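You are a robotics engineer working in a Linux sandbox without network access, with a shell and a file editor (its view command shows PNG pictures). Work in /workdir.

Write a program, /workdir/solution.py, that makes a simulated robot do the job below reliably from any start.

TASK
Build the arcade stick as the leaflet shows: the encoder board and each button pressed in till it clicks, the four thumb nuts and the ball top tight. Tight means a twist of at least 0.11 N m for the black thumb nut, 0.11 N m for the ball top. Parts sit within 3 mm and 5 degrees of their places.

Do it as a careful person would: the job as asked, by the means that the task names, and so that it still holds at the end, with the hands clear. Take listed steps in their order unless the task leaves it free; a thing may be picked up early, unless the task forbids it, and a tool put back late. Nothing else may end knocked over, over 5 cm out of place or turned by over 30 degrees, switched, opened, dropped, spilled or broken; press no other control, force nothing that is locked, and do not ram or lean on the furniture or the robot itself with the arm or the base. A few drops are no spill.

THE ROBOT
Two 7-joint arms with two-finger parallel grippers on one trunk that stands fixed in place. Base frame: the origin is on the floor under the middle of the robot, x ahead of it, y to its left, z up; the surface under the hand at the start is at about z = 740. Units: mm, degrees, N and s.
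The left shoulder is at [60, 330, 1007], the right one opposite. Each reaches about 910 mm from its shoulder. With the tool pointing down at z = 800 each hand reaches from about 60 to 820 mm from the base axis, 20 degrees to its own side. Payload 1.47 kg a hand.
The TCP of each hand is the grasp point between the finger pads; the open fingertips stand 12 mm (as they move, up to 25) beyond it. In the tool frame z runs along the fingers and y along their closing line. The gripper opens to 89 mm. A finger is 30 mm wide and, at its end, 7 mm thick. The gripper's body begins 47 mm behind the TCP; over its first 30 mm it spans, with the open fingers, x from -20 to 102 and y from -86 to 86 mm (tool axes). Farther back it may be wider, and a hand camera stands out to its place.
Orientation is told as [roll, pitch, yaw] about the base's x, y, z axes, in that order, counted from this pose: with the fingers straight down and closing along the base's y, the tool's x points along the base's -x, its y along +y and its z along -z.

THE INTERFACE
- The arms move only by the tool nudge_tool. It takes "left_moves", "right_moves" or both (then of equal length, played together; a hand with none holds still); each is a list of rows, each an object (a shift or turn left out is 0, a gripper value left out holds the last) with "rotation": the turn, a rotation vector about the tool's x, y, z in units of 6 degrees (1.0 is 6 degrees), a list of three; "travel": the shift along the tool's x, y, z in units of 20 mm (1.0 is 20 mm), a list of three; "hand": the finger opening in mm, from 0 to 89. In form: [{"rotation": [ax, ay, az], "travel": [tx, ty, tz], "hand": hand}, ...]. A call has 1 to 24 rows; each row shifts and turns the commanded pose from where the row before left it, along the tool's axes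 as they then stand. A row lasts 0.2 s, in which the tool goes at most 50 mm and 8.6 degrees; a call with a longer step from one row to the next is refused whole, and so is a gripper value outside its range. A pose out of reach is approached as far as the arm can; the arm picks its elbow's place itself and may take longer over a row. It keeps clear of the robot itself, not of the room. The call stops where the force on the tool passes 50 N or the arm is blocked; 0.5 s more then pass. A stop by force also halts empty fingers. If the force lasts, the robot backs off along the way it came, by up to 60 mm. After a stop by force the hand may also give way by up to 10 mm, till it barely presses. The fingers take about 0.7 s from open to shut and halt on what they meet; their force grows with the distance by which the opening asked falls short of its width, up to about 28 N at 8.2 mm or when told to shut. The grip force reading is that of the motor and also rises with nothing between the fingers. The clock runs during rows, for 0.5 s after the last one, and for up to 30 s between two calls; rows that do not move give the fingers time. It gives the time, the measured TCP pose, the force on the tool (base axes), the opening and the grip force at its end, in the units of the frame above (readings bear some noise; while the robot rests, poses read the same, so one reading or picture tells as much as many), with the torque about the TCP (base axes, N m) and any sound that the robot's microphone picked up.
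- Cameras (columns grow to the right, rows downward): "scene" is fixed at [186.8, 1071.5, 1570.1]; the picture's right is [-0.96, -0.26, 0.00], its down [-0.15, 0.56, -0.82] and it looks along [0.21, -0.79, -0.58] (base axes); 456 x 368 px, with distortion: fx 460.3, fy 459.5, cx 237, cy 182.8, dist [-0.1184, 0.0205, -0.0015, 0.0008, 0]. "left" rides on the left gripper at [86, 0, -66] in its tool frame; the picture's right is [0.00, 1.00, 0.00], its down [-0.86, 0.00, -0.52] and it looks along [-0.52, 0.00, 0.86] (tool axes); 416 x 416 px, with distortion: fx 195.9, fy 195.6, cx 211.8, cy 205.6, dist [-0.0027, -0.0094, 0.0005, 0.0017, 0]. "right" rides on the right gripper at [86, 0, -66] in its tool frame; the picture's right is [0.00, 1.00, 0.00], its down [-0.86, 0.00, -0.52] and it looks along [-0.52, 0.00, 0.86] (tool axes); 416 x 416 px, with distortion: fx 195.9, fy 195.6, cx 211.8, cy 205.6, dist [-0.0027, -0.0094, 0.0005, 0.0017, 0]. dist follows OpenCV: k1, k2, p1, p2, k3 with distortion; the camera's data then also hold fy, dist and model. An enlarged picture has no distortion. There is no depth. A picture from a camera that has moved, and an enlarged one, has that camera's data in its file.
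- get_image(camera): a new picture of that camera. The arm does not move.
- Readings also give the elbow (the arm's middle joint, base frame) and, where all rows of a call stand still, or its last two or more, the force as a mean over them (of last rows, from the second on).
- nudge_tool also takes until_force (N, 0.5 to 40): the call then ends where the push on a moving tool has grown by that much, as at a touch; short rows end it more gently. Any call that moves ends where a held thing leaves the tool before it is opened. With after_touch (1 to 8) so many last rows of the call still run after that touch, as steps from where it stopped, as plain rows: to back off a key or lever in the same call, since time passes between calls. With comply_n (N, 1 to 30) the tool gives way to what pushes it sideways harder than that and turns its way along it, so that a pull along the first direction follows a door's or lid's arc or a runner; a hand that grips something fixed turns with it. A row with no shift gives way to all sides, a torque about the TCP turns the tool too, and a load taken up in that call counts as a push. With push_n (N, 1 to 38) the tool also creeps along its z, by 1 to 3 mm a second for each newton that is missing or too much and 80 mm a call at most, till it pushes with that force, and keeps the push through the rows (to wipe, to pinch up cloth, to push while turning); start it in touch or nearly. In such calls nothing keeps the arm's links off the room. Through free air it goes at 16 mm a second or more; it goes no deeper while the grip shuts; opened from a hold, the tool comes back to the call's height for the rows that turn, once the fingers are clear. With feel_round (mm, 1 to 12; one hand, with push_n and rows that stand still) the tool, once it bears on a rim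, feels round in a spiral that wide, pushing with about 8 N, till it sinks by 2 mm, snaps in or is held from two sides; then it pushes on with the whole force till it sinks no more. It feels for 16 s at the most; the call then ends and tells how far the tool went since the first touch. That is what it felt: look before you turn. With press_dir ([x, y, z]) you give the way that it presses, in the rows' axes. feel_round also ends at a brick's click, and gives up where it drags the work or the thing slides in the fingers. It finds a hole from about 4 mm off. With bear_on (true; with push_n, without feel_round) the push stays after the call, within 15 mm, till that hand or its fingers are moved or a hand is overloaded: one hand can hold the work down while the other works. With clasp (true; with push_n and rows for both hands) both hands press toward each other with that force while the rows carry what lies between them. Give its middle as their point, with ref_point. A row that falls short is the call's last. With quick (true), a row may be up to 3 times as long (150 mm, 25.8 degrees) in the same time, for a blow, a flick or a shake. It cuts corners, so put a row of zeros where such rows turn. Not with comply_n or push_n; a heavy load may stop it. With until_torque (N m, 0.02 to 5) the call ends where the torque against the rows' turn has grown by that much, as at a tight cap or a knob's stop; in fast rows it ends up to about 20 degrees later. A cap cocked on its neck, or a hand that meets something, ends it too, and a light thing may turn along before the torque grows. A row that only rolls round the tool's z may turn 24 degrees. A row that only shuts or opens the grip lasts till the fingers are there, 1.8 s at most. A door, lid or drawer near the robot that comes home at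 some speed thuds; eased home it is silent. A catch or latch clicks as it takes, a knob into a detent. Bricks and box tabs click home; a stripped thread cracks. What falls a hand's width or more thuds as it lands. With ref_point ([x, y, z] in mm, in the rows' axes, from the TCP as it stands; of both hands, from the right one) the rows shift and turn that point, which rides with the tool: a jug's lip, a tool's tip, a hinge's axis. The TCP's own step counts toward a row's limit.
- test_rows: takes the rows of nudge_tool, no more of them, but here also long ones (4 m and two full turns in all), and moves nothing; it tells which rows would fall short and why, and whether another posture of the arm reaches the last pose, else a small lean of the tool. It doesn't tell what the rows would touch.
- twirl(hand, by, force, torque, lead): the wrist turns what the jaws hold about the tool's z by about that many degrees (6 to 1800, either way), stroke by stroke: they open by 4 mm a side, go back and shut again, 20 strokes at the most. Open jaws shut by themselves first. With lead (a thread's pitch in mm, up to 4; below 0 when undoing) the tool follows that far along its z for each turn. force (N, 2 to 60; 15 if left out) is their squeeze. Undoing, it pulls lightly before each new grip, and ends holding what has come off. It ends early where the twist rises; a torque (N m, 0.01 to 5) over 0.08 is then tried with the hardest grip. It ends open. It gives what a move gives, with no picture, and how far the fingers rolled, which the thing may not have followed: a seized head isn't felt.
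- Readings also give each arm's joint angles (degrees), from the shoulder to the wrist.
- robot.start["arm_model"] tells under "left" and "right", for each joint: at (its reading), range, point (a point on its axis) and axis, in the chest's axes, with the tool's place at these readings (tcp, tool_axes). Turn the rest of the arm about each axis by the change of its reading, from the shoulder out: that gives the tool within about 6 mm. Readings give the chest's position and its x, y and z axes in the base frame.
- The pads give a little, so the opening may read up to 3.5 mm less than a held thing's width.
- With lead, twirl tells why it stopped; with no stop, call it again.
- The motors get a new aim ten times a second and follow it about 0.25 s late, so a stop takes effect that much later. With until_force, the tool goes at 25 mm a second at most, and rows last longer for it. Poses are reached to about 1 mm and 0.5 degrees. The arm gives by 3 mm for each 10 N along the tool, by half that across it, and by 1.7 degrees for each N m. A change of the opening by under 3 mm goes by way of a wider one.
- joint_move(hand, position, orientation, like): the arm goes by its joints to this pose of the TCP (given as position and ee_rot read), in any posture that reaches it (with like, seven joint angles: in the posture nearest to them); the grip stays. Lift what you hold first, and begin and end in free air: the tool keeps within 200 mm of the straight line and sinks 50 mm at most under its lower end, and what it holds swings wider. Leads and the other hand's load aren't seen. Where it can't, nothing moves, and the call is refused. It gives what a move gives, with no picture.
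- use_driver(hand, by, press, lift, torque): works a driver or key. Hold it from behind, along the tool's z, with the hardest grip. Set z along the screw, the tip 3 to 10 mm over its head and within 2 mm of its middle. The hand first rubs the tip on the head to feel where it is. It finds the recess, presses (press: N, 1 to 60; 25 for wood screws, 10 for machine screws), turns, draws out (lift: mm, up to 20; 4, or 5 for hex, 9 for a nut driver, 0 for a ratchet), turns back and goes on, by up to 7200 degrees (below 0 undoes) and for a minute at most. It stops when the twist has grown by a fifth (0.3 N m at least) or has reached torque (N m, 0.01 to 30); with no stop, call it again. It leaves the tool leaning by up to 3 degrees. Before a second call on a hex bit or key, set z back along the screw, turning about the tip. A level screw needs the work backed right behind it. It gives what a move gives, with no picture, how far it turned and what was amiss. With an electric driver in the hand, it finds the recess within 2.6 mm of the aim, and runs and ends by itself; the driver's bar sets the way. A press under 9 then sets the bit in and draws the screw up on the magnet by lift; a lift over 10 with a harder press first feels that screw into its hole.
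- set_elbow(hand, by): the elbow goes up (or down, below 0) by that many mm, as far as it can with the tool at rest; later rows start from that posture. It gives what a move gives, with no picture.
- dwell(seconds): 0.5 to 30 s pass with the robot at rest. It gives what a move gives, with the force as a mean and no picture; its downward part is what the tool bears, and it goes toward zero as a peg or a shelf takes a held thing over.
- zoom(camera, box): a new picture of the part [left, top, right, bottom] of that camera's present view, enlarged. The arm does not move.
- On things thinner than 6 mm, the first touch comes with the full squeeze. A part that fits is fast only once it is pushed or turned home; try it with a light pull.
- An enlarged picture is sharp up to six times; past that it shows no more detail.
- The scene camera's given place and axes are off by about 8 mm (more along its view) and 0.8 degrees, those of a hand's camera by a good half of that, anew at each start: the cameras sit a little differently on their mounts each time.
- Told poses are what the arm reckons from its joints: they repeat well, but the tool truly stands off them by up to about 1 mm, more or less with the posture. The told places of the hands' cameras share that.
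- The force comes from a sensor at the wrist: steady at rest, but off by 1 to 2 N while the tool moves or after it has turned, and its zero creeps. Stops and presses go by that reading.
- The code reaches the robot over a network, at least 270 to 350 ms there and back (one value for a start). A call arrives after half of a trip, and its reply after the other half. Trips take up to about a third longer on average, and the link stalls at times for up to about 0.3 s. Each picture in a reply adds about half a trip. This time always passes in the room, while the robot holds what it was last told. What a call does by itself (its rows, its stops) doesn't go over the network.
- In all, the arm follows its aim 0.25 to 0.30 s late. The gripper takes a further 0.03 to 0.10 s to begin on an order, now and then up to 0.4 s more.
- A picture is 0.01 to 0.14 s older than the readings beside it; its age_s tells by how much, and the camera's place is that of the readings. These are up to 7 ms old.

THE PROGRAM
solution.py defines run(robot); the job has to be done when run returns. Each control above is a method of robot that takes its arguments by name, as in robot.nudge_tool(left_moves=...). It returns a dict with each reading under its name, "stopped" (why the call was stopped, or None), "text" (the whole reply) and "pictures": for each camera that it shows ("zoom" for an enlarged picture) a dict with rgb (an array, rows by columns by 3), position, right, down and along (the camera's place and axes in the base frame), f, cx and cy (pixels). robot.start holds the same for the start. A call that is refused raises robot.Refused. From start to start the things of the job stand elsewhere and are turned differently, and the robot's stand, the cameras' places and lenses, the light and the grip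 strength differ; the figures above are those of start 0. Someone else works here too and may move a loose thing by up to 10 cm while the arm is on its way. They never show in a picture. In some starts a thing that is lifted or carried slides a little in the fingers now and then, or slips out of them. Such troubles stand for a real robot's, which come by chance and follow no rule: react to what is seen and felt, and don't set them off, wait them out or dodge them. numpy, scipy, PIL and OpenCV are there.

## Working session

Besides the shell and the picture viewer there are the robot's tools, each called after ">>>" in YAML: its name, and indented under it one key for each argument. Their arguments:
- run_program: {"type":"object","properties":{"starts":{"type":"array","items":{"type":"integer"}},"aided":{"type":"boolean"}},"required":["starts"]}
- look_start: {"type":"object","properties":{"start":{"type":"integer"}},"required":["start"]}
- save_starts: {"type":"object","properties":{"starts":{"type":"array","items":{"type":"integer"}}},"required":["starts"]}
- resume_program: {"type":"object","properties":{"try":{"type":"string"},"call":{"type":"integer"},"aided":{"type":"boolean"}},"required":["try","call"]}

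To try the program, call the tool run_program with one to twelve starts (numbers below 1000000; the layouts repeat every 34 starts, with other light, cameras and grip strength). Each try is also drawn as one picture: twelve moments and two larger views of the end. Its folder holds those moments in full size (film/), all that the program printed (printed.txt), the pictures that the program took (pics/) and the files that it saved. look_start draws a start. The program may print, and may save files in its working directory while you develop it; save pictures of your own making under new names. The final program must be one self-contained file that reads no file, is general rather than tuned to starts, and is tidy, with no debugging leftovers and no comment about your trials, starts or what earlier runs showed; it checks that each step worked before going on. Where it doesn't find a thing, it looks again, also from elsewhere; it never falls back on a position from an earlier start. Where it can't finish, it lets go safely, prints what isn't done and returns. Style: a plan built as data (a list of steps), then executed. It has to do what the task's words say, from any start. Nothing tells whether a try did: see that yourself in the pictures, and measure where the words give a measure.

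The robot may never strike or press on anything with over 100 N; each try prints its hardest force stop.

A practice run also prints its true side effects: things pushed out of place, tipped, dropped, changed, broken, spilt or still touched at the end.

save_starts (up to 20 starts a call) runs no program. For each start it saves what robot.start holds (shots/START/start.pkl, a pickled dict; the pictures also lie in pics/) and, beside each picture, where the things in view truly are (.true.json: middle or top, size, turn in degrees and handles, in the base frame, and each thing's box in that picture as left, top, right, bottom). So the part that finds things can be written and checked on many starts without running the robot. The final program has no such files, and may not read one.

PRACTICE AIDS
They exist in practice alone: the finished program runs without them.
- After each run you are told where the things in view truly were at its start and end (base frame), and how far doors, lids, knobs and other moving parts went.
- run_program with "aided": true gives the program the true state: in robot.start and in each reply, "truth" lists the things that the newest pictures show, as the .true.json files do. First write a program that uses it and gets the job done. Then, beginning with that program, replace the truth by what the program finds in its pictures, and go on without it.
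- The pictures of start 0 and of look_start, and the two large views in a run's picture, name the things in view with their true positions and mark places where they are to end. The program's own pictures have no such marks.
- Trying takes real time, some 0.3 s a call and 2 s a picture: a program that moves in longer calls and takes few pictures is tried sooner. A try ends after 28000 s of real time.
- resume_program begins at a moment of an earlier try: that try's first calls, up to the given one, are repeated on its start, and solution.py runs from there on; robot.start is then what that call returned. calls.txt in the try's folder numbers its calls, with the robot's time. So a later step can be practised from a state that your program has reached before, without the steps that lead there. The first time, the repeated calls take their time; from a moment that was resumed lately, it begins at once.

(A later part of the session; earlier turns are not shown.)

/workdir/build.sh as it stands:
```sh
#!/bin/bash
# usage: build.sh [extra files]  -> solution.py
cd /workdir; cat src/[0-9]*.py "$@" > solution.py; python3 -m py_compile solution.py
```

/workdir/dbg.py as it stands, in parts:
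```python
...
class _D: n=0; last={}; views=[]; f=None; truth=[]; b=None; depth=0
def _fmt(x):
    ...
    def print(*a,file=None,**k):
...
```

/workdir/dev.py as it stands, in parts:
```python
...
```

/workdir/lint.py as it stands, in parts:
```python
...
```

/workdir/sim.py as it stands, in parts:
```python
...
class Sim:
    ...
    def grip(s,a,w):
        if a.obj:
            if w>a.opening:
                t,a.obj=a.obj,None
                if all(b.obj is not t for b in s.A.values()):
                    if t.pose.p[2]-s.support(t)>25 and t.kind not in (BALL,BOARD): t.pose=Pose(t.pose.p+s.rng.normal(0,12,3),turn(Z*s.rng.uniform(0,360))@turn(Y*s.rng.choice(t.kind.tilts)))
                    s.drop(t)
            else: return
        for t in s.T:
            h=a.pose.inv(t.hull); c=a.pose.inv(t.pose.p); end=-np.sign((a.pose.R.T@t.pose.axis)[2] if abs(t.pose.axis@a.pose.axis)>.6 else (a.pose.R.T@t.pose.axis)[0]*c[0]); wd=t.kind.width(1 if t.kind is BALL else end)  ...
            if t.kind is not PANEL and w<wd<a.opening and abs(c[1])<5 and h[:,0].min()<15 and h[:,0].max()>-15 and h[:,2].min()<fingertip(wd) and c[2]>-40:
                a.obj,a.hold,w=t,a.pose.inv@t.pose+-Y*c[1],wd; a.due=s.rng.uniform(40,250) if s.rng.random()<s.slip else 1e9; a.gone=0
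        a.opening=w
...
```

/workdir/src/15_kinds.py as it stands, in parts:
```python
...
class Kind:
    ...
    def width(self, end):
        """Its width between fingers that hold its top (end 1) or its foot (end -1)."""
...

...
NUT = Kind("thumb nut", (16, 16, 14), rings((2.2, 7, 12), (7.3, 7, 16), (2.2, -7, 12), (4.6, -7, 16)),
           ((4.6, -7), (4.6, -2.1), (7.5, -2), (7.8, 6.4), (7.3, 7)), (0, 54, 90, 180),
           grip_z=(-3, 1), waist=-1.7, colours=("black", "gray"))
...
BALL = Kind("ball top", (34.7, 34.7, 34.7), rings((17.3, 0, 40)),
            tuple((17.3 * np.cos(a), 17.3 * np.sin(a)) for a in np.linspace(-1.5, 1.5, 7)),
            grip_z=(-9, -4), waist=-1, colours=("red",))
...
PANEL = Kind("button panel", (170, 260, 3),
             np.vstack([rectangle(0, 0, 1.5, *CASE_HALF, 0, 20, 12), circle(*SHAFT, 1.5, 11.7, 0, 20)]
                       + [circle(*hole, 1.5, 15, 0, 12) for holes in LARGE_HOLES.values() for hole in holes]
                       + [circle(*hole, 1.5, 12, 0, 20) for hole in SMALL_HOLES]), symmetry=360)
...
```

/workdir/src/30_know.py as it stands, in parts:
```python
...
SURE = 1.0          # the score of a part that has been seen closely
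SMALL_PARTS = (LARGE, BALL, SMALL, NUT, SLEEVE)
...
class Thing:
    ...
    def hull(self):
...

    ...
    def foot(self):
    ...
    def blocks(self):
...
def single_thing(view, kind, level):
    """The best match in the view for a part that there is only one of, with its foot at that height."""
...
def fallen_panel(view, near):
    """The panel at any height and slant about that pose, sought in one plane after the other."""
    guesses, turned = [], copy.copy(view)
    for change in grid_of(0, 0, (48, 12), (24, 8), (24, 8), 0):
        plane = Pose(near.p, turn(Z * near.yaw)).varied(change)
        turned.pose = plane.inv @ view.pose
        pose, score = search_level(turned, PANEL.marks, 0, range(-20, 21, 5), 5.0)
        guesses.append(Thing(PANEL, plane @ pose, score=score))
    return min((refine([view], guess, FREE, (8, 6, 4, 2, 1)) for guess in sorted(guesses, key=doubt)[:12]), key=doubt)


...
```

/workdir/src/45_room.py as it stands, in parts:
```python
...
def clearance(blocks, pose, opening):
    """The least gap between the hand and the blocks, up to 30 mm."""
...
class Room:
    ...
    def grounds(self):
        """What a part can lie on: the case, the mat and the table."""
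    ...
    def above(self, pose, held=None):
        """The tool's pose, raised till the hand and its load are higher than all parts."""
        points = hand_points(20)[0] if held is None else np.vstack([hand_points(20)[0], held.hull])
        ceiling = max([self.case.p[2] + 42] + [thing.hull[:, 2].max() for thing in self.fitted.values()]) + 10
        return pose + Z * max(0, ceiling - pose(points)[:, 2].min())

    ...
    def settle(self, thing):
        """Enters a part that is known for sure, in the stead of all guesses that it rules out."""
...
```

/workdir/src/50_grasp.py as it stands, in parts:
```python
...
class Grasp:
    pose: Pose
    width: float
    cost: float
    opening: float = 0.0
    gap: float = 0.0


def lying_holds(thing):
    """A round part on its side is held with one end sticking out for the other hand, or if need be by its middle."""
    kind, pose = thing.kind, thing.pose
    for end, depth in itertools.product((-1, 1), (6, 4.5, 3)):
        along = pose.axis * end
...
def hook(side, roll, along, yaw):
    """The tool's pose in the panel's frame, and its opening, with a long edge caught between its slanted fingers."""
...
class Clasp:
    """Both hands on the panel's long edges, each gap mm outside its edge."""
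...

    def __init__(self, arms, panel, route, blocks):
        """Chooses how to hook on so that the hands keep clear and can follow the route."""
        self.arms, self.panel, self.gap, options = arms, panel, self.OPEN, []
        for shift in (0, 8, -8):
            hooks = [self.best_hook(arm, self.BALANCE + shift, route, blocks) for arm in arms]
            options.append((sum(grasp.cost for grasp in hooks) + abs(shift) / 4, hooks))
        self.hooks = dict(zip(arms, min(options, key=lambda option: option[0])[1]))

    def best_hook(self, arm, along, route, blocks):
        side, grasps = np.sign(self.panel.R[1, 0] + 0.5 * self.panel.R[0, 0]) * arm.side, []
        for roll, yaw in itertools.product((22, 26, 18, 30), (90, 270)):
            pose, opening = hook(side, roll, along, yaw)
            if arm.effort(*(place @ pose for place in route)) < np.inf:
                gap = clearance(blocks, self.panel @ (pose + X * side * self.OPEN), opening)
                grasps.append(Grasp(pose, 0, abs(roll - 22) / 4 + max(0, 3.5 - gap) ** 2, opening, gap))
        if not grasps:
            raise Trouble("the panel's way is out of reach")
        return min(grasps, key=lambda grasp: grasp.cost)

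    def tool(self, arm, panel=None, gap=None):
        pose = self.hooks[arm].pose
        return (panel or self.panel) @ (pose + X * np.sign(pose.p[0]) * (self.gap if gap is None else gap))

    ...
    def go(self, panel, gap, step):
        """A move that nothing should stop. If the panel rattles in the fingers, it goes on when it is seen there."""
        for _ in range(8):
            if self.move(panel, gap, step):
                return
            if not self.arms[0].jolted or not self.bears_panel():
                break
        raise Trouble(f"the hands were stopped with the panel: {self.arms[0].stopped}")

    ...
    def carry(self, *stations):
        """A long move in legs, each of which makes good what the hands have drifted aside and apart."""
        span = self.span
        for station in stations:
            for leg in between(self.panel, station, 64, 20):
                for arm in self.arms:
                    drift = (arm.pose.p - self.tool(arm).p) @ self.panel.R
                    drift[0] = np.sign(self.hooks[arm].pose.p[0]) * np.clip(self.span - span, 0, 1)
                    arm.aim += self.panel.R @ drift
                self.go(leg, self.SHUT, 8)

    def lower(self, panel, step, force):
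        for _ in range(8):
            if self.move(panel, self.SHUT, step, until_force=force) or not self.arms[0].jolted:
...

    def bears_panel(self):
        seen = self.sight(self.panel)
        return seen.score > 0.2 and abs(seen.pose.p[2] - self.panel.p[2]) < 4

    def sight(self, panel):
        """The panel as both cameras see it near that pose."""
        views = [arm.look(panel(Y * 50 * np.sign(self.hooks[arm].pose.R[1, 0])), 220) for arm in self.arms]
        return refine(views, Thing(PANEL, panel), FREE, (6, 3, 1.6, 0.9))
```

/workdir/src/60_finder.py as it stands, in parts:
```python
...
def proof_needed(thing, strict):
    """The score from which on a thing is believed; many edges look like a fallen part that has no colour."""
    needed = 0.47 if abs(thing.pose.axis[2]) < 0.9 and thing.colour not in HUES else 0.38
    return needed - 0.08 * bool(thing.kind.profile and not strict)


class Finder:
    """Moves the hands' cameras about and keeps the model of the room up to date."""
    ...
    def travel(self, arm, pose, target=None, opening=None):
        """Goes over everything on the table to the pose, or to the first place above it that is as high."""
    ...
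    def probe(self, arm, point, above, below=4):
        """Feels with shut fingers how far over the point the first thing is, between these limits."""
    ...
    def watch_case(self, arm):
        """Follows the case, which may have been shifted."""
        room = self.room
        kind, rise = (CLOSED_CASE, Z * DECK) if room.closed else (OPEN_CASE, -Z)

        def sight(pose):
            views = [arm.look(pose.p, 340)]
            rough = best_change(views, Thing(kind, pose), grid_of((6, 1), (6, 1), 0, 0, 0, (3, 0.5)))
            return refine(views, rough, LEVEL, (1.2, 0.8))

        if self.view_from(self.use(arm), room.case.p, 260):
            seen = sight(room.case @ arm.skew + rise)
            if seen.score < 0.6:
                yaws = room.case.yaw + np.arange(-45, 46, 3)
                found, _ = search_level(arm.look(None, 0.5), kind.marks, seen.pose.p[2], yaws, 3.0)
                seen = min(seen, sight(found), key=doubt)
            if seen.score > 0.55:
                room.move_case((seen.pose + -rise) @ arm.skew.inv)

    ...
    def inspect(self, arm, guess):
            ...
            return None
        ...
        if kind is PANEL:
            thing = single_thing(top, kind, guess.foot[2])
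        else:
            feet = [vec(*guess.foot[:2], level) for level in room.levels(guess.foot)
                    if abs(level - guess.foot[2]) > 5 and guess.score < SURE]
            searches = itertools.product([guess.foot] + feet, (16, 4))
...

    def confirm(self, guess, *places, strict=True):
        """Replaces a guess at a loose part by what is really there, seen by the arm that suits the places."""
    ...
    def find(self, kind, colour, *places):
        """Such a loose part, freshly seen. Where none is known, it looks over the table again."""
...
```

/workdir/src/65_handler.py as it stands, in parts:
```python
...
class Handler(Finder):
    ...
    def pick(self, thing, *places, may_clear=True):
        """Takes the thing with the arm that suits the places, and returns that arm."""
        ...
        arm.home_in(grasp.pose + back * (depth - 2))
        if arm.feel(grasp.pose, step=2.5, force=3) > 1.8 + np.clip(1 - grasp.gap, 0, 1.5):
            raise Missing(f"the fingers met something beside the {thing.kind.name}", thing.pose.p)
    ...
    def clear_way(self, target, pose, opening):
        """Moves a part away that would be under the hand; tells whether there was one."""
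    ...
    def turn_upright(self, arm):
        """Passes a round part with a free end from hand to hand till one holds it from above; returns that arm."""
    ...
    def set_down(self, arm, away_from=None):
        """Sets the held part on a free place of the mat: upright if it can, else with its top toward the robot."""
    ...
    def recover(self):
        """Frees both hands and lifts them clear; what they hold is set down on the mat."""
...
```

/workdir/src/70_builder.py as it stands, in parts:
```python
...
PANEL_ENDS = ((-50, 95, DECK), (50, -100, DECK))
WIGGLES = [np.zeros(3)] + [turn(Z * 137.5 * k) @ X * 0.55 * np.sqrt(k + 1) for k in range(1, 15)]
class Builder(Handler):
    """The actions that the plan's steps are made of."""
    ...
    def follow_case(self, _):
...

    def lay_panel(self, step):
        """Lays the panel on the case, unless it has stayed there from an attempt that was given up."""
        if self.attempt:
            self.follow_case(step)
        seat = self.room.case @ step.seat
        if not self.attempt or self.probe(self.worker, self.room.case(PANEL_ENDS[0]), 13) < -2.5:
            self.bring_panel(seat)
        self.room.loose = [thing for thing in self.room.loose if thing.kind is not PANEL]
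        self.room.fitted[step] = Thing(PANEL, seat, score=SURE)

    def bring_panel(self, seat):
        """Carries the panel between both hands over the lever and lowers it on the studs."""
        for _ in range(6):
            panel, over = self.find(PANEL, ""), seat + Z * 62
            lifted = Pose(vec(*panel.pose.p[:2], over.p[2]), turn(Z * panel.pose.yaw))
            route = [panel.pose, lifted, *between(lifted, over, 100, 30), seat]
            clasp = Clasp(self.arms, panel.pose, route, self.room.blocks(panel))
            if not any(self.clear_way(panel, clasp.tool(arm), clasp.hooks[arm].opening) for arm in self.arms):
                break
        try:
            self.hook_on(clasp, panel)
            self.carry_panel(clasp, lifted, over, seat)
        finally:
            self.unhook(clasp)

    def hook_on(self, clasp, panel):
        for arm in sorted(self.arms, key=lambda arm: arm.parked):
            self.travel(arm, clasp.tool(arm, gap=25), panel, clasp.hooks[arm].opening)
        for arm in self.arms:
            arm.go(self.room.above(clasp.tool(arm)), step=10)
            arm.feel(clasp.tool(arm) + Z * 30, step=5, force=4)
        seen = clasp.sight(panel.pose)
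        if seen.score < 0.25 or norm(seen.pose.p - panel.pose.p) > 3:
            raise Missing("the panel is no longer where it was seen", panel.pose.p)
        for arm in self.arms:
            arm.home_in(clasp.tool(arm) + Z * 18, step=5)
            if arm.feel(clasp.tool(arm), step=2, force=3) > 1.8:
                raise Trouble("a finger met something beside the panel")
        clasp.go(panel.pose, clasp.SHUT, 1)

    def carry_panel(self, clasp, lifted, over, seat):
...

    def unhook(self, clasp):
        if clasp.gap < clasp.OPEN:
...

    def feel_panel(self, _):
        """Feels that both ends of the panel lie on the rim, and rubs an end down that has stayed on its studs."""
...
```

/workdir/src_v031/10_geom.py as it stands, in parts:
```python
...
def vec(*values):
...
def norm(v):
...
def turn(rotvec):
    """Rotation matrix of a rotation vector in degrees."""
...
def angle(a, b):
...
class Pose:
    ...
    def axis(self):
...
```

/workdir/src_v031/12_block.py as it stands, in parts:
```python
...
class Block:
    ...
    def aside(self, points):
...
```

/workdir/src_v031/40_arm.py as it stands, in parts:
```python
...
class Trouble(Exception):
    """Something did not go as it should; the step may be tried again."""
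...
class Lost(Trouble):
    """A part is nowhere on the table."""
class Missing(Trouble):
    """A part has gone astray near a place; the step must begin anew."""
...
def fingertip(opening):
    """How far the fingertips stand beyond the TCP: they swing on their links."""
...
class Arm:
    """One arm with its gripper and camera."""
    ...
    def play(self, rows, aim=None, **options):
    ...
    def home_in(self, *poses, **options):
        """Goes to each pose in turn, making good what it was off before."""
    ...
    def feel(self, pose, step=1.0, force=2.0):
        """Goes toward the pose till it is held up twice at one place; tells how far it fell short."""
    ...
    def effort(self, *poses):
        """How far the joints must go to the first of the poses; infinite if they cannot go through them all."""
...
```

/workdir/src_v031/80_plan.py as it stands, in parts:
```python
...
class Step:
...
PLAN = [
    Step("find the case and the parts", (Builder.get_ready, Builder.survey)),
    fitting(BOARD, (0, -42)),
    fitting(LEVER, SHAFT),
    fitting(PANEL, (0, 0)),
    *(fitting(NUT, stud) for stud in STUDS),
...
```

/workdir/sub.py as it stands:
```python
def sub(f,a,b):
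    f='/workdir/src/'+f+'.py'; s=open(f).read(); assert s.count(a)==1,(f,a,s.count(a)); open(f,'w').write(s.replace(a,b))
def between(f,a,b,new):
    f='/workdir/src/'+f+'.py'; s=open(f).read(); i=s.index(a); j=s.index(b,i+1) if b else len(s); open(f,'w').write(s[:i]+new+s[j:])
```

```bash
cd /workdir; export OMP_NUM_THREADS=1 OPENBLAS_NUM_THREADS=1; grep -hE 'inspect . <[a-z]* button \[' runs/02[49]_*/log.txt runs/03[01]_*/log.txt | sed -E 's/.*-> (None|<.* ([0-9.]+)>).*/\2/' | sort | head -8 | tr '\n' ' '; cat > e.py <<'E'
from sub import *
between('50_grasp','    def __init__(self, arms, panel, route, blocks):','    def tool(self, arm, panel=None','''    def __init__(self, arms, panel, route, blocks):
        """Chooses how to hook on so that the hands keep clear, share the weight and can follow the route."""
        def cost(pair):
            first, second = ((grasp.pose.p[1] - self.BALANCE) / 8 for grasp in pair)
            return pair[0].cost + pair[1].cost + (first + second) ** 2 / 2 + abs(first - second)

        self.arms, self.panel, self.gap = arms, panel, self.OPEN
        pairs = list(itertools.product(*(self.ways_to_hook(arm, route, blocks) for arm in arms)))
        if not pairs:
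            raise Trouble("the panel's way is out of reach")
        self.hooks = dict(zip(arms, min(pairs, key=cost)))

    def ways_to_hook(self, arm, route, blocks):
        side = np.sign(self.panel.R[1, 0] + 0.5 * self.panel.R[0, 0]) * arm.side
        for shift, roll, yaw in itertools.product(range(-32, 33, 8), (22, 26, 18, 30), (90, 270)):
            pose, opening = hook(side, roll, self.BALANCE + shift, yaw)
            if arm.effort(*(place @ pose for place in route)) < np.inf:
                gap = clearance(blocks, self.panel @ (pose + X * side * self.OPEN), opening)
                yield Grasp(pose, 0, abs(roll - 22) / 4 + max(0, 3.5 - gap) ** 2, opening, gap)

''')
sub('50_grasp','''            if not self.arms[0].jolted or not self.bears_panel():
                break
''','''            if not self.arms[0].jolted:
                break
            if gap == self.gap == self.SHUT:
                self.held_panel()
''')
between('50_grasp','    def bears_panel(self):','    def sight(self, panel):','''    def held_panel(self):
        """The panel's pose as it is seen between the hands."""
        seen = self.sight(self.panel)
        if seen.score < 0.22 or abs(seen.pose.p[2] - self.panel.p[2]) > 5:
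            raise Missing("the panel is not between the hands", self.panel.p)
        return seen.pose

''')
between('70_builder','    def lay_panel(self, step):','    def unhook(self, clasp):','''    def lay_panel(self, step):
        if self.attempt:
            self.follow_case(step)
        seat = self.room.case @ step.seat
        self.bring_panel(seat)
        self.room.loose = [thing for thing in self.room.loose if thing.kind is not PANEL]
        self.room.fitted[step] = Thing(PANEL, seat, score=SURE)

    def bring_panel(self, seat):
        """Carries the panel between both hands over the lever and lowers it on the studs, unless it lies there."""
        for _ in range(6):
            panel, over = self.find(PANEL, ""), seat + Z * 62
            if norm(panel.hull - seat(PANEL.hull)).max() < 3.5:
                return
            lifted = Pose(vec(*panel.pose.p[:2], over.p[2]), turn(Z * panel.pose.yaw))
            route = [panel.pose, lifted, *between(lifted, over, 100, 30), seat]
            clasp = Clasp(self.arms, panel.pose, route, self.room.blocks(panel))
            if not any(self.clear_way(panel, clasp.tool(arm), clasp.hooks[arm].opening) for arm in self.arms):
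                break
        try:
            self.hook_on(clasp, panel)
            self.carry_panel(clasp, lifted, over, seat)
        finally:
            self.unhook(clasp)

    def hook_on(self, clasp, panel):
        up = panel.pose.axis
        for arm in sorted(self.arms, key=lambda arm: arm.parked):
            self.travel(arm, clasp.tool(arm, gap=25) + up * 30, panel, clasp.hooks[arm].opening)
        for arm in self.arms:
            arm.go(self.room.above(clasp.tool(arm) + up * 30), step=10)
            arm.feel(clasp.tool(arm) + up * 30, step=5, force=4)
        seen = clasp.sight(panel.pose)
        if seen.score < 0.25 or norm(seen.pose.p - panel.pose.p) > 3:
            raise Missing("the panel is no longer where it was seen", panel.pose.p)
        for arm in self.arms:
            arm.home_in(clasp.tool(arm) + up * 18, step=5)
            if arm.feel(clasp.tool(arm), step=2, force=3) > clasp.hooks[arm].slack:
                raise Trouble("a finger met something beside the panel")
        clasp.go(panel.pose, clasp.SHUT, 1)

    def carry_panel(self, clasp, lifted, over, seat):
        start = clasp.panel
        try:
            clasp.go(start + Z * 10, clasp.SHUT, 2)
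            clasp.held_panel()
            clasp.carry(lifted, over)
            for height, step in ((22, 5), (14, 2)):
                goal = seat @ clasp.held_panel().inv @ clasp.panel
                clasp.go(Pose(vec(*goal.p[:2], clasp.panel.p[2]), goal.R), clasp.SHUT, 2)
                clasp.go(goal + Z * height, clasp.SHUT, step)
            for wiggle, low_enough in zip(WIGGLES, np.linspace(9.3, 13.5, 8)):
                clasp.lower(goal + wiggle + Z * 5.5, 0.7, 3)
                if clasp.panel.p[2] < goal.p[2] + low_enough:
                    return
                clasp.go(goal + wiggle + Z * 12.5, clasp.SHUT, 2)
            raise Trouble("the panel does not go on the studs")
        except Trouble as trouble:
            if isinstance(trouble, Missing):
                self.room.settle(Thing(PANEL, Pose(vec(*clasp.panel.p[:2], seat.p[2]), clasp.panel.R)))
            if norm((clasp.panel.p - start.p)[:2]) > 10:
                clasp.carry(Pose(vec(*clasp.panel.p[:2], over.p[2]), clasp.panel.R), lifted)
            clasp.lower(start, 4, 6)
            raise

''')
between('70_builder','    def feel_panel(self, _):',None,'''    def feel_panel(self, step):
        """Feels that both ends of the panel lie on the rim, and rubs an end down that has stayed on its studs."""
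        for _ in range(3):
            prouds = []
            for point in self.room.case(PANEL_ENDS):
                prouds.append(self.probe(self.worker, point, 13))
                if prouds[-1] > 1.5:
                    self.worker.play([{}] * 3, push_n=6, feel_round=4)
            if -2.5 < min(prouds) and max(prouds) <= 1.5:
                return
        self.room.settle(self.room.fitted[step])
        raise Missing("the panel does not lie flat on the case", self.room.case.p)
''')
sub('50_grasp','''    gap: float = 0.0
''','''    gap: float = 0.0

    @property
    def slack(self):
        """How far the hand may fall short of the grasp: more where it is known to be cramped."""
        return 1.8 + np.clip(1 - self.gap, 0, 1.5)
''')
sub('65_handler','> 1.8 + np.clip(1 - grasp.gap, 0, 1.5):','> grasp.slack:')
sub('60_finder','''            thing = single_thing(top, kind, guess.foot[2])
''','''            thing = single_thing(top, kind, guess.foot[2])
            if thing.score < 0.6 and guess.score == SURE:
                thing = min(thing, fallen_panel(top, guess.pose), key=doubt)
''')
sub('60_finder','''    return needed - 0.08 * bool(thing.kind.profile and not strict)''','''    return 0.5 if thing.kind is PANEL else needed - 0.08 * bool(thing.kind.profile and not strict)''')
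sub('60_finder','''            if seen.score < 0.6:
                yaws''','''            covered = any(thing.kind is PANEL and room.grounds[0].aside(thing.pose.p) < 90 for thing in room.likely)
            if seen.score < 0.6 and not covered:
                yaws''')
sub('45_room','''        ceiling = max([self.case.p[2] + 42] + [thing.hull[:, 2].max() for thing in self.fitted.values()]) + 10
''','''        things = [thing for thing in self.likely if thing.kind is PANEL] + list(self.fitted.values())
        ceiling = max([self.case.p[2] + 42] + [thing.hull[:, 2].max() for thing in things]) + 10
''')
E
python3 e.py; grep -n bears_panel src/*; grep -hE 's sight ' runs/02[49]_*/log.txt runs/031_*/log.txt | python3 -c "
import sys,re
o=[]
for l in sys.stdin:
    z=[float(x.split()[2]) for x in re.findall(r'\[([^]]*)\]',l)[:2]]; s=float(re.search(r' ([\d.]+)>',l)[1])
    if s>.2 and z[0]>780: o.append((round(z[1]-z[0],1),z[0],s))
o.sort(); print(o[:5],o[-5:],min(x[2] for x in o))"; cat x_drop2.py | cut -c1-200; sed -n 25,62p src/80_plan.py
```

```text
0.70 0.70 0.71 0.72 0.73 0.74 0.74 0.75 [(-5.2, 784.3, 0.6), (-3.7, 869.4, 0.56), (-3.5, 868.8, 0.58), (-3.2, 867.4, 0.55), (-3.0, 833.1, 0.57)] [(0.9, 869.4, 0.34), (0.9, 869.7, 0.35), (1.0, 828.5, 0.41), (1.1, 828.6, 0.36), (1.3, 828.8, 0.4)] 0.28

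# practice only: flat washer picks, then board and lever let go in mid-carry
_rng=np.random.default_rng(); _left={BOARD:2,LEVER:3}
class _S: due=None; v=None
_carry,_play,_grip=Handler.carry,Arm.play,Arm.grip
def _c(s,arm,pose):
    k=arm.held.kind; d=norm((pose.p-arm.aim.p)[:2])
    _S.due=_rng.uniform(30,d+70) if _left.get(k) and d>100 else None
    try: return _carry(s,arm,pose)
    finally: _S.due=None
def _p2(a,rows,aim=None,**o):
    if a.held and _S.due is not None:
        for i,r in enumerate(rows):
            _S.due-=20*norm(vec(*r.get('travel',[0])))
            if _S.due<0 and i<18:
                _S.due=None; _left[a.held.kind]-=1; _log('!! TESTDROP',a.held.kind.name)
                rows=rows[:i]+[q|{'hand':min(89,a.opening+14)} for q in (rows[i:]+[{}]*3)[:2]]+[{},{'travel':[0,0,-2]},{'travel':[0,0,-1]},{'hand':0}]; aim=None; break
    return _play(a,rows,aim,**o)
def _g(a,o):
    if o or _S.v is None: return _grip(a,o)
    v,_S.v=_S.v,None; z=a.pose.p[2]; aim=a.aim
    if v&1: a.play([{},{},{'hand':39. if v&2 else 0.}],push_n=8)
    else: _grip(a,39 if v&2 else 0)
    o1,z1=a.opening,a.pose.p[2]
    if v&2: a.go(a.aim+Z*4,step=2); _grip(a,0)
    _log(f'!! WTEST v{v} z{z:.1f} {z1-z:.1f} o {o1} {a.opening}')
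Handler.carry,Arm.play,Arm.grip=_c,_p2,_g
def _w(b,step):
    for v in [None]+list(_rng.permutation(4)):
        try:
            t=b.find(WASHER,''); _S.v=v if t.pose.p[2]<754 else None
            b.set_down(b.pick(t))
        except Trouble as e: _log('!!',e); b.recover()
PLAN[4:]=[Step('washer test',(_w,))]
_pf0=perform
def perform(b,s): return _pf0(b,s) or s.kind is BOARD
_sc=Finder.scan; _S.scans=0
def _s2(s,*a):
    _S.scans+=1
    if _S.scans>12: raise Lost('TEST gives up')
    return _sc(s,*a)
Finder.scan=_s2
def perform(b,s): _S.scans=0; _S.ok=(s.kind is PANEL and not _S.ok) or _pf0(b,s); b.recover(); return True


PRESSED = Fit(-2.35, (Builder.insert, Builder.let_go, Builder.press), entry=18.4, caught=14.8, deepest=12.4)
FITS = {
    BOARD: Fit(-39.3, (Builder.insert, Builder.snap_held, Builder.let_go, Builder.look_over), 8, 2.5, -2),
    LEVER: Fit(-26, (Builder.insert, Builder.let_go, Builder.look_over), entry=17, caught=8, deepest=-3),
    PANEL: Fit(1.5, (Builder.lay_panel, Builder.feel_panel)),
    NUT: Fit(10, (Builder.insert, Builder.tighten), entry=9, caught=6.3, deepest=1, lead=0.7),
    LARGE: PRESSED,
    SMALL: PRESSED,
    SLEEVE: Fit(15, (Builder.insert, Builder.let_go, Builder.look_over), entry=43.5, caught=8, deepest=-2, rubs=True),
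    WASHER: Fit(4, (Builder.insert, Builder.let_go, Builder.look_over), entry=39, caught=20, deepest=3.5),
    BALL: Fit(49.1, (Builder.insert, Builder.tighten), entry=10.4, caught=9.1, deepest=4, lead=1.0),
}


def fitting(kind, place, colour=""):
    fit = FITS[kind]
    title = f"fit the {colour + ' ' * bool(colour)}{kind.name} at {place}"
    return Step(title, fit.actions + (Builder.follow_case,), kind, colour, Pose(vec(*place, fit.z)), fit)


PLAN = [
    Step("find the case and the parts", (Builder.get_ready, Builder.survey)),
    fitting(BOARD, (0, -42)),
    fitting(LEVER, SHAFT),
    fitting(PANEL, (0, 0)),
    *(fitting(NUT, stud) for stud in STUDS),
    *(fitting(LARGE, hole, colour) for colour, holes in LARGE_HOLES.items() for hole in holes),
    *(fitting(SMALL, hole) for hole in SMALL_HOLES),
    fitting(SLEEVE, SHAFT),
    fitting(WASHER, SHAFT),
    fitting(BALL, SHAFT),
]
ATTEMPTS = 8


def perform(builder, step):
```

```bash
cd /workdir; export OMP_NUM_THREADS=1 OPENBLAS_NUM_THREADS=1; cat > e.py <<'E'
from sub import *
sub('50_grasp','self.panel.p[2]) > 5:','self.panel.p[2]) > 6:')
sub('30_know','range(-20, 21, 5), 5.0)','range(-25, 26, 5), 5.0)')
sub('50_grasp','''                self.go(leg, self.SHUT, 8)
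''','''                self.go(leg, self.SHUT, 8)
                if self.span < span - 3:
                    self.held_panel()
''')
E
python3 e.py; cat > x_pdrop.py <<'E'

# practice only: the panel is let go in mid-carry, twice
_rng=np.random.default_rng()
class _S: dues=None; on=False
_cp=Builder.carry_panel
def _c(b,clasp,lifted,over,seat):
    if _S.dues is None: a=_rng.uniform(50,240); _S.dues=[a,_rng.uniform(3,a*.8)]
    _S.on,_S.seat=True,seat
    try: return _cp(b,clasp,lifted,over,seat)
    finally: _S.on=False
Builder.carry_panel=_c
_mv=Clasp.move; _call=Arm.call
def _m(c,panel,gap,step,**o):
    _S.row=None
    if _S.on and _S.dues and c.panel.p[2]>862 and step==8:
        d0,d1=(norm((p.p-_S.seat.p)[:2]) for p in (c.panel,panel))
        if d1<min(d0,_S.dues[0]):
            _S.row=np.clip((d0-_S.dues.pop(0))/(d0-d1),0,1); _S.on=False; _S.arm=c.arms[_rng.integers(2)]; _S.o=c.hooks[_S.arm].opening; print('TESTDROP',round(d0-_S.row*(d0-d1)),_S.arm.name)
    return _mv(c,panel,gap,step,**o)
def _ca(a,control,aim=None,**k):
    if getattr(_S,'row',None) is not None:
        for n in('left_moves','right_moves'): k[n]=k[n]+[{'travel':[0,0,0.001]} for _ in range(6)]
        r=k[_S.arm.name+'_moves']; i=int(_S.row*(len(r)-6)); _S.row=None
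        r[i]['hand']=_S.o+30; r[i+4]['hand']=_S.o
    return _call(a,control,aim,**k)
Clasp.move,Arm.call=_m,_ca
_ci=Clasp.__init__
def _i(c,*a): _ci(c,*a); print('HOOKS',[(round(g.pose.p[1]-4.5),round(angle(g.pose.axis,-Z)),round(float(g.gap),1)) for g in c.hooks.values()])
Clasp.__init__=_i
_sc=Finder.scan; _S.scans=0
def _s2(s,*a):
    _S.scans+=1
    if _S.scans>15: raise Lost('TEST gives up')
    return _sc(s,*a)
Finder.scan=_s2
ATTEMPTS=5
PLAN[:]=[PLAN[0],PLAN[2],PLAN[3]]
E
cat sims.sh; ./build.sh; python3 lint.py; H=12 ./sims.sh 0 5 28
```

```text
#!/bin/bash
# sims.sh slip N... : offline runs two at a time
export OMP_NUM_THREADS=1 OPENBLAS_NUM_THREADS=1; p=$1; shift
echo "$@" | tr ' ' '\n' | xargs -P2 -I{} sh -c "timeout 270 python3 sim.py {} $p {} $X 2>&1 | tail -4 | cut -c1-200"
for n in "$@"; do echo "- $n"; grep -hE '!!|CRASH|BUMP|NOIK|SIM' runs/sim$n/log.txt | grep -v 'slipped out' | sed -E 's/\| stopped in row.*//; s/ +/ /g' | cut -c1-130 | head -${H:-14}; done
unused ['run']
2273 lines; over 120: 0 max 120
5 66s sim 1168s unseated: ['shaft sleeve', 'dust washer', 'thumb nut', 'large button', 'large button', 'large button', 'large button', 'large button', 'large button', 'large button', 'large button', '
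28 85s sim 2230s unseated: []
- 5
353 875s !! fit the thumb nut at (73, 118): the fingers did not close on the thumb nut
378 916s !! fit the thumb nut at (73, 118): the fingers did not close on the thumb nut
403 957s !! fit the thumb nut at (73, 118): the fingers did not close on the thumb nut
429 1000s !! fit the thumb nut at (73, 118): the fingers did not close on the thumb nut
453 1039s !! fit the thumb nut at (73, 118): the fingers did not close on the thumb nut
479 1083s !! fit the thumb nut at (73, 118): the fingers did not close on the thumb nut
501 1119s !! fit the thumb nut at (73, 118): the fingers did not close on the thumb nut
526 1160s !! fit the thumb nut at (73, 118): the fingers did not close on the thumb nut
531 1168s !! not done: fit the thumb nut at (73, 118); fit the blue large button at (-39, 14); fit the blue large button at (0, 14
- 28
1014 2230s !! the arcade stick is built
```

```bash
cd /workdir; export OMP_NUM_THREADS=1 OPENBLAS_NUM_THREADS=1; grep -E 'best_grasp . <.*thumb' runs/sim5/log.txt | sed -n 2,4p | cut -c1-170; python3 - <<'E'
s=open('sim.py').read()
old="wd=t.kind.width(1 if t.kind is BALL else end) "
assert old in s
s=s.replace(old+s.split(old)[1].split('\n')[0]+'\n',old+s.split(old)[1].split('\n')[0]+"\n            if t.kind is NUT and t.pose.axis@a.pose.axis>.6 and c[2]<fingertip(15): wd=15.2\n")
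open('sim.py','w').write(s)
E
cat >> x_pdrop.py <<'E'
def _nuts(b,step):
    for g in [t for t in b.room.loose if t.kind in SMALL_PARTS and t.score>.45 and t.pose.p[0]<225 and abs(t.pose.p[1])>200][:2]:
        _S.scans=0; t=b.confirm(g) if g in b.room.loose else None
        for k in range(4):
            if not t or (t.pose.axis[2]>.8 and k): break
            try: b.set_down(b.turn_upright(b.pick(t))); t=b.confirm(b.room.loose[-1])
            except Trouble as e: print('NUT',e); b.recover(); t=b.confirm(t)
        print('NUT end',_fmt(t))
PLAN.append(Step('edge',(_nuts,)))
_pf0=perform
def perform(b,s): _pf0(b,s); b.recover(); return True
E
sed -i 's/^PLAN\[:\]=\[PLAN\[0\],PLAN\[2\],PLAN\[3\]\]/PLAN[4:]=[]/' x_pdrop.py; X=x_pdrop.py H=20 ./sims.sh 0 5 28
```

```text
239 483s best_grasp L <black thumb [315.  294.9 758. ] t0 1.00> -> G([315.  294.9 780.2]y-105.0t0 c0.1 gap4.1 o27)  
288 663s best_grasp L <black thumb [239.  -69.9 758. ] t0 1.00> -> G([239.  -69.9 780.2]y60.0t0 c0.0 gap4.1 o27)  
347 863s best_grasp R <black thumb [203. 333. 747.] t180 1.00> -> G([208.3 333.  769.6]y-180.0t12 c19.5 gap1.8 o26)  
5 53s sim 600s unseated: ['shaft sleeve', 'dust washer', 'thumb nut', 'thumb nut', 'thumb nut', 'thumb nut', 'large button', 'large button', 'large button', 'large button', 'large button', 'large butt
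28 77s sim 429s unseated: ['shaft sleeve', 'dust washer', 'thumb nut', 'thumb nut', 'thumb nut', 'thumb nut', 'large button', 'large button', 'large button', 'large button', 'large button', 'large but
- 5
126 193s !! HOOKS [(0, 18, -2.2), (0, 22, 2.5)]
150 234s !! TESTDROP 177 right
276 468s !! NUT end <blue large [ 520. -135. 764.] t0 1.00>
342 595s !! NUT end <black thumb [ 280. -134.9 758. ] t0 1.00>
345 600s !! the arcade stick is built
- 28
126 194s !! HOOKS [(0, 18, -2.2), (0, 22, 2.5)]
154 239s !! TESTDROP 134 left
155 243s nudge_tool BUMP 
156 246s nudge_tool BUMP 
157 248s nudge_tool BUMP 
160 250s nudge_tool BUMP 
161 253s nudge_tool BUMP 
162 254s nudge_tool BUMP 
165 258s nudge_tool BUMP 
168 264s !! fit the button panel at (0, 0): the panel is not between the hands
182 280s !! HOOKS [(0, 18, -4.9), (0, 18, -8.9)]
211 328s !! TESTDROP 13 right
266 424s !! NUT end <black thumb [328. -71. 758.] t0 1.00>
269 429s !! the arcade stick is built
```

```bash
cd /workdir; rm -rf src_v035; cp -r src src_v035; ./build.sh x_pdrop.py dbg.py; python3 -c "import ast;ast.parse(open('solution.py').read())"
```

```text
(no output)
```

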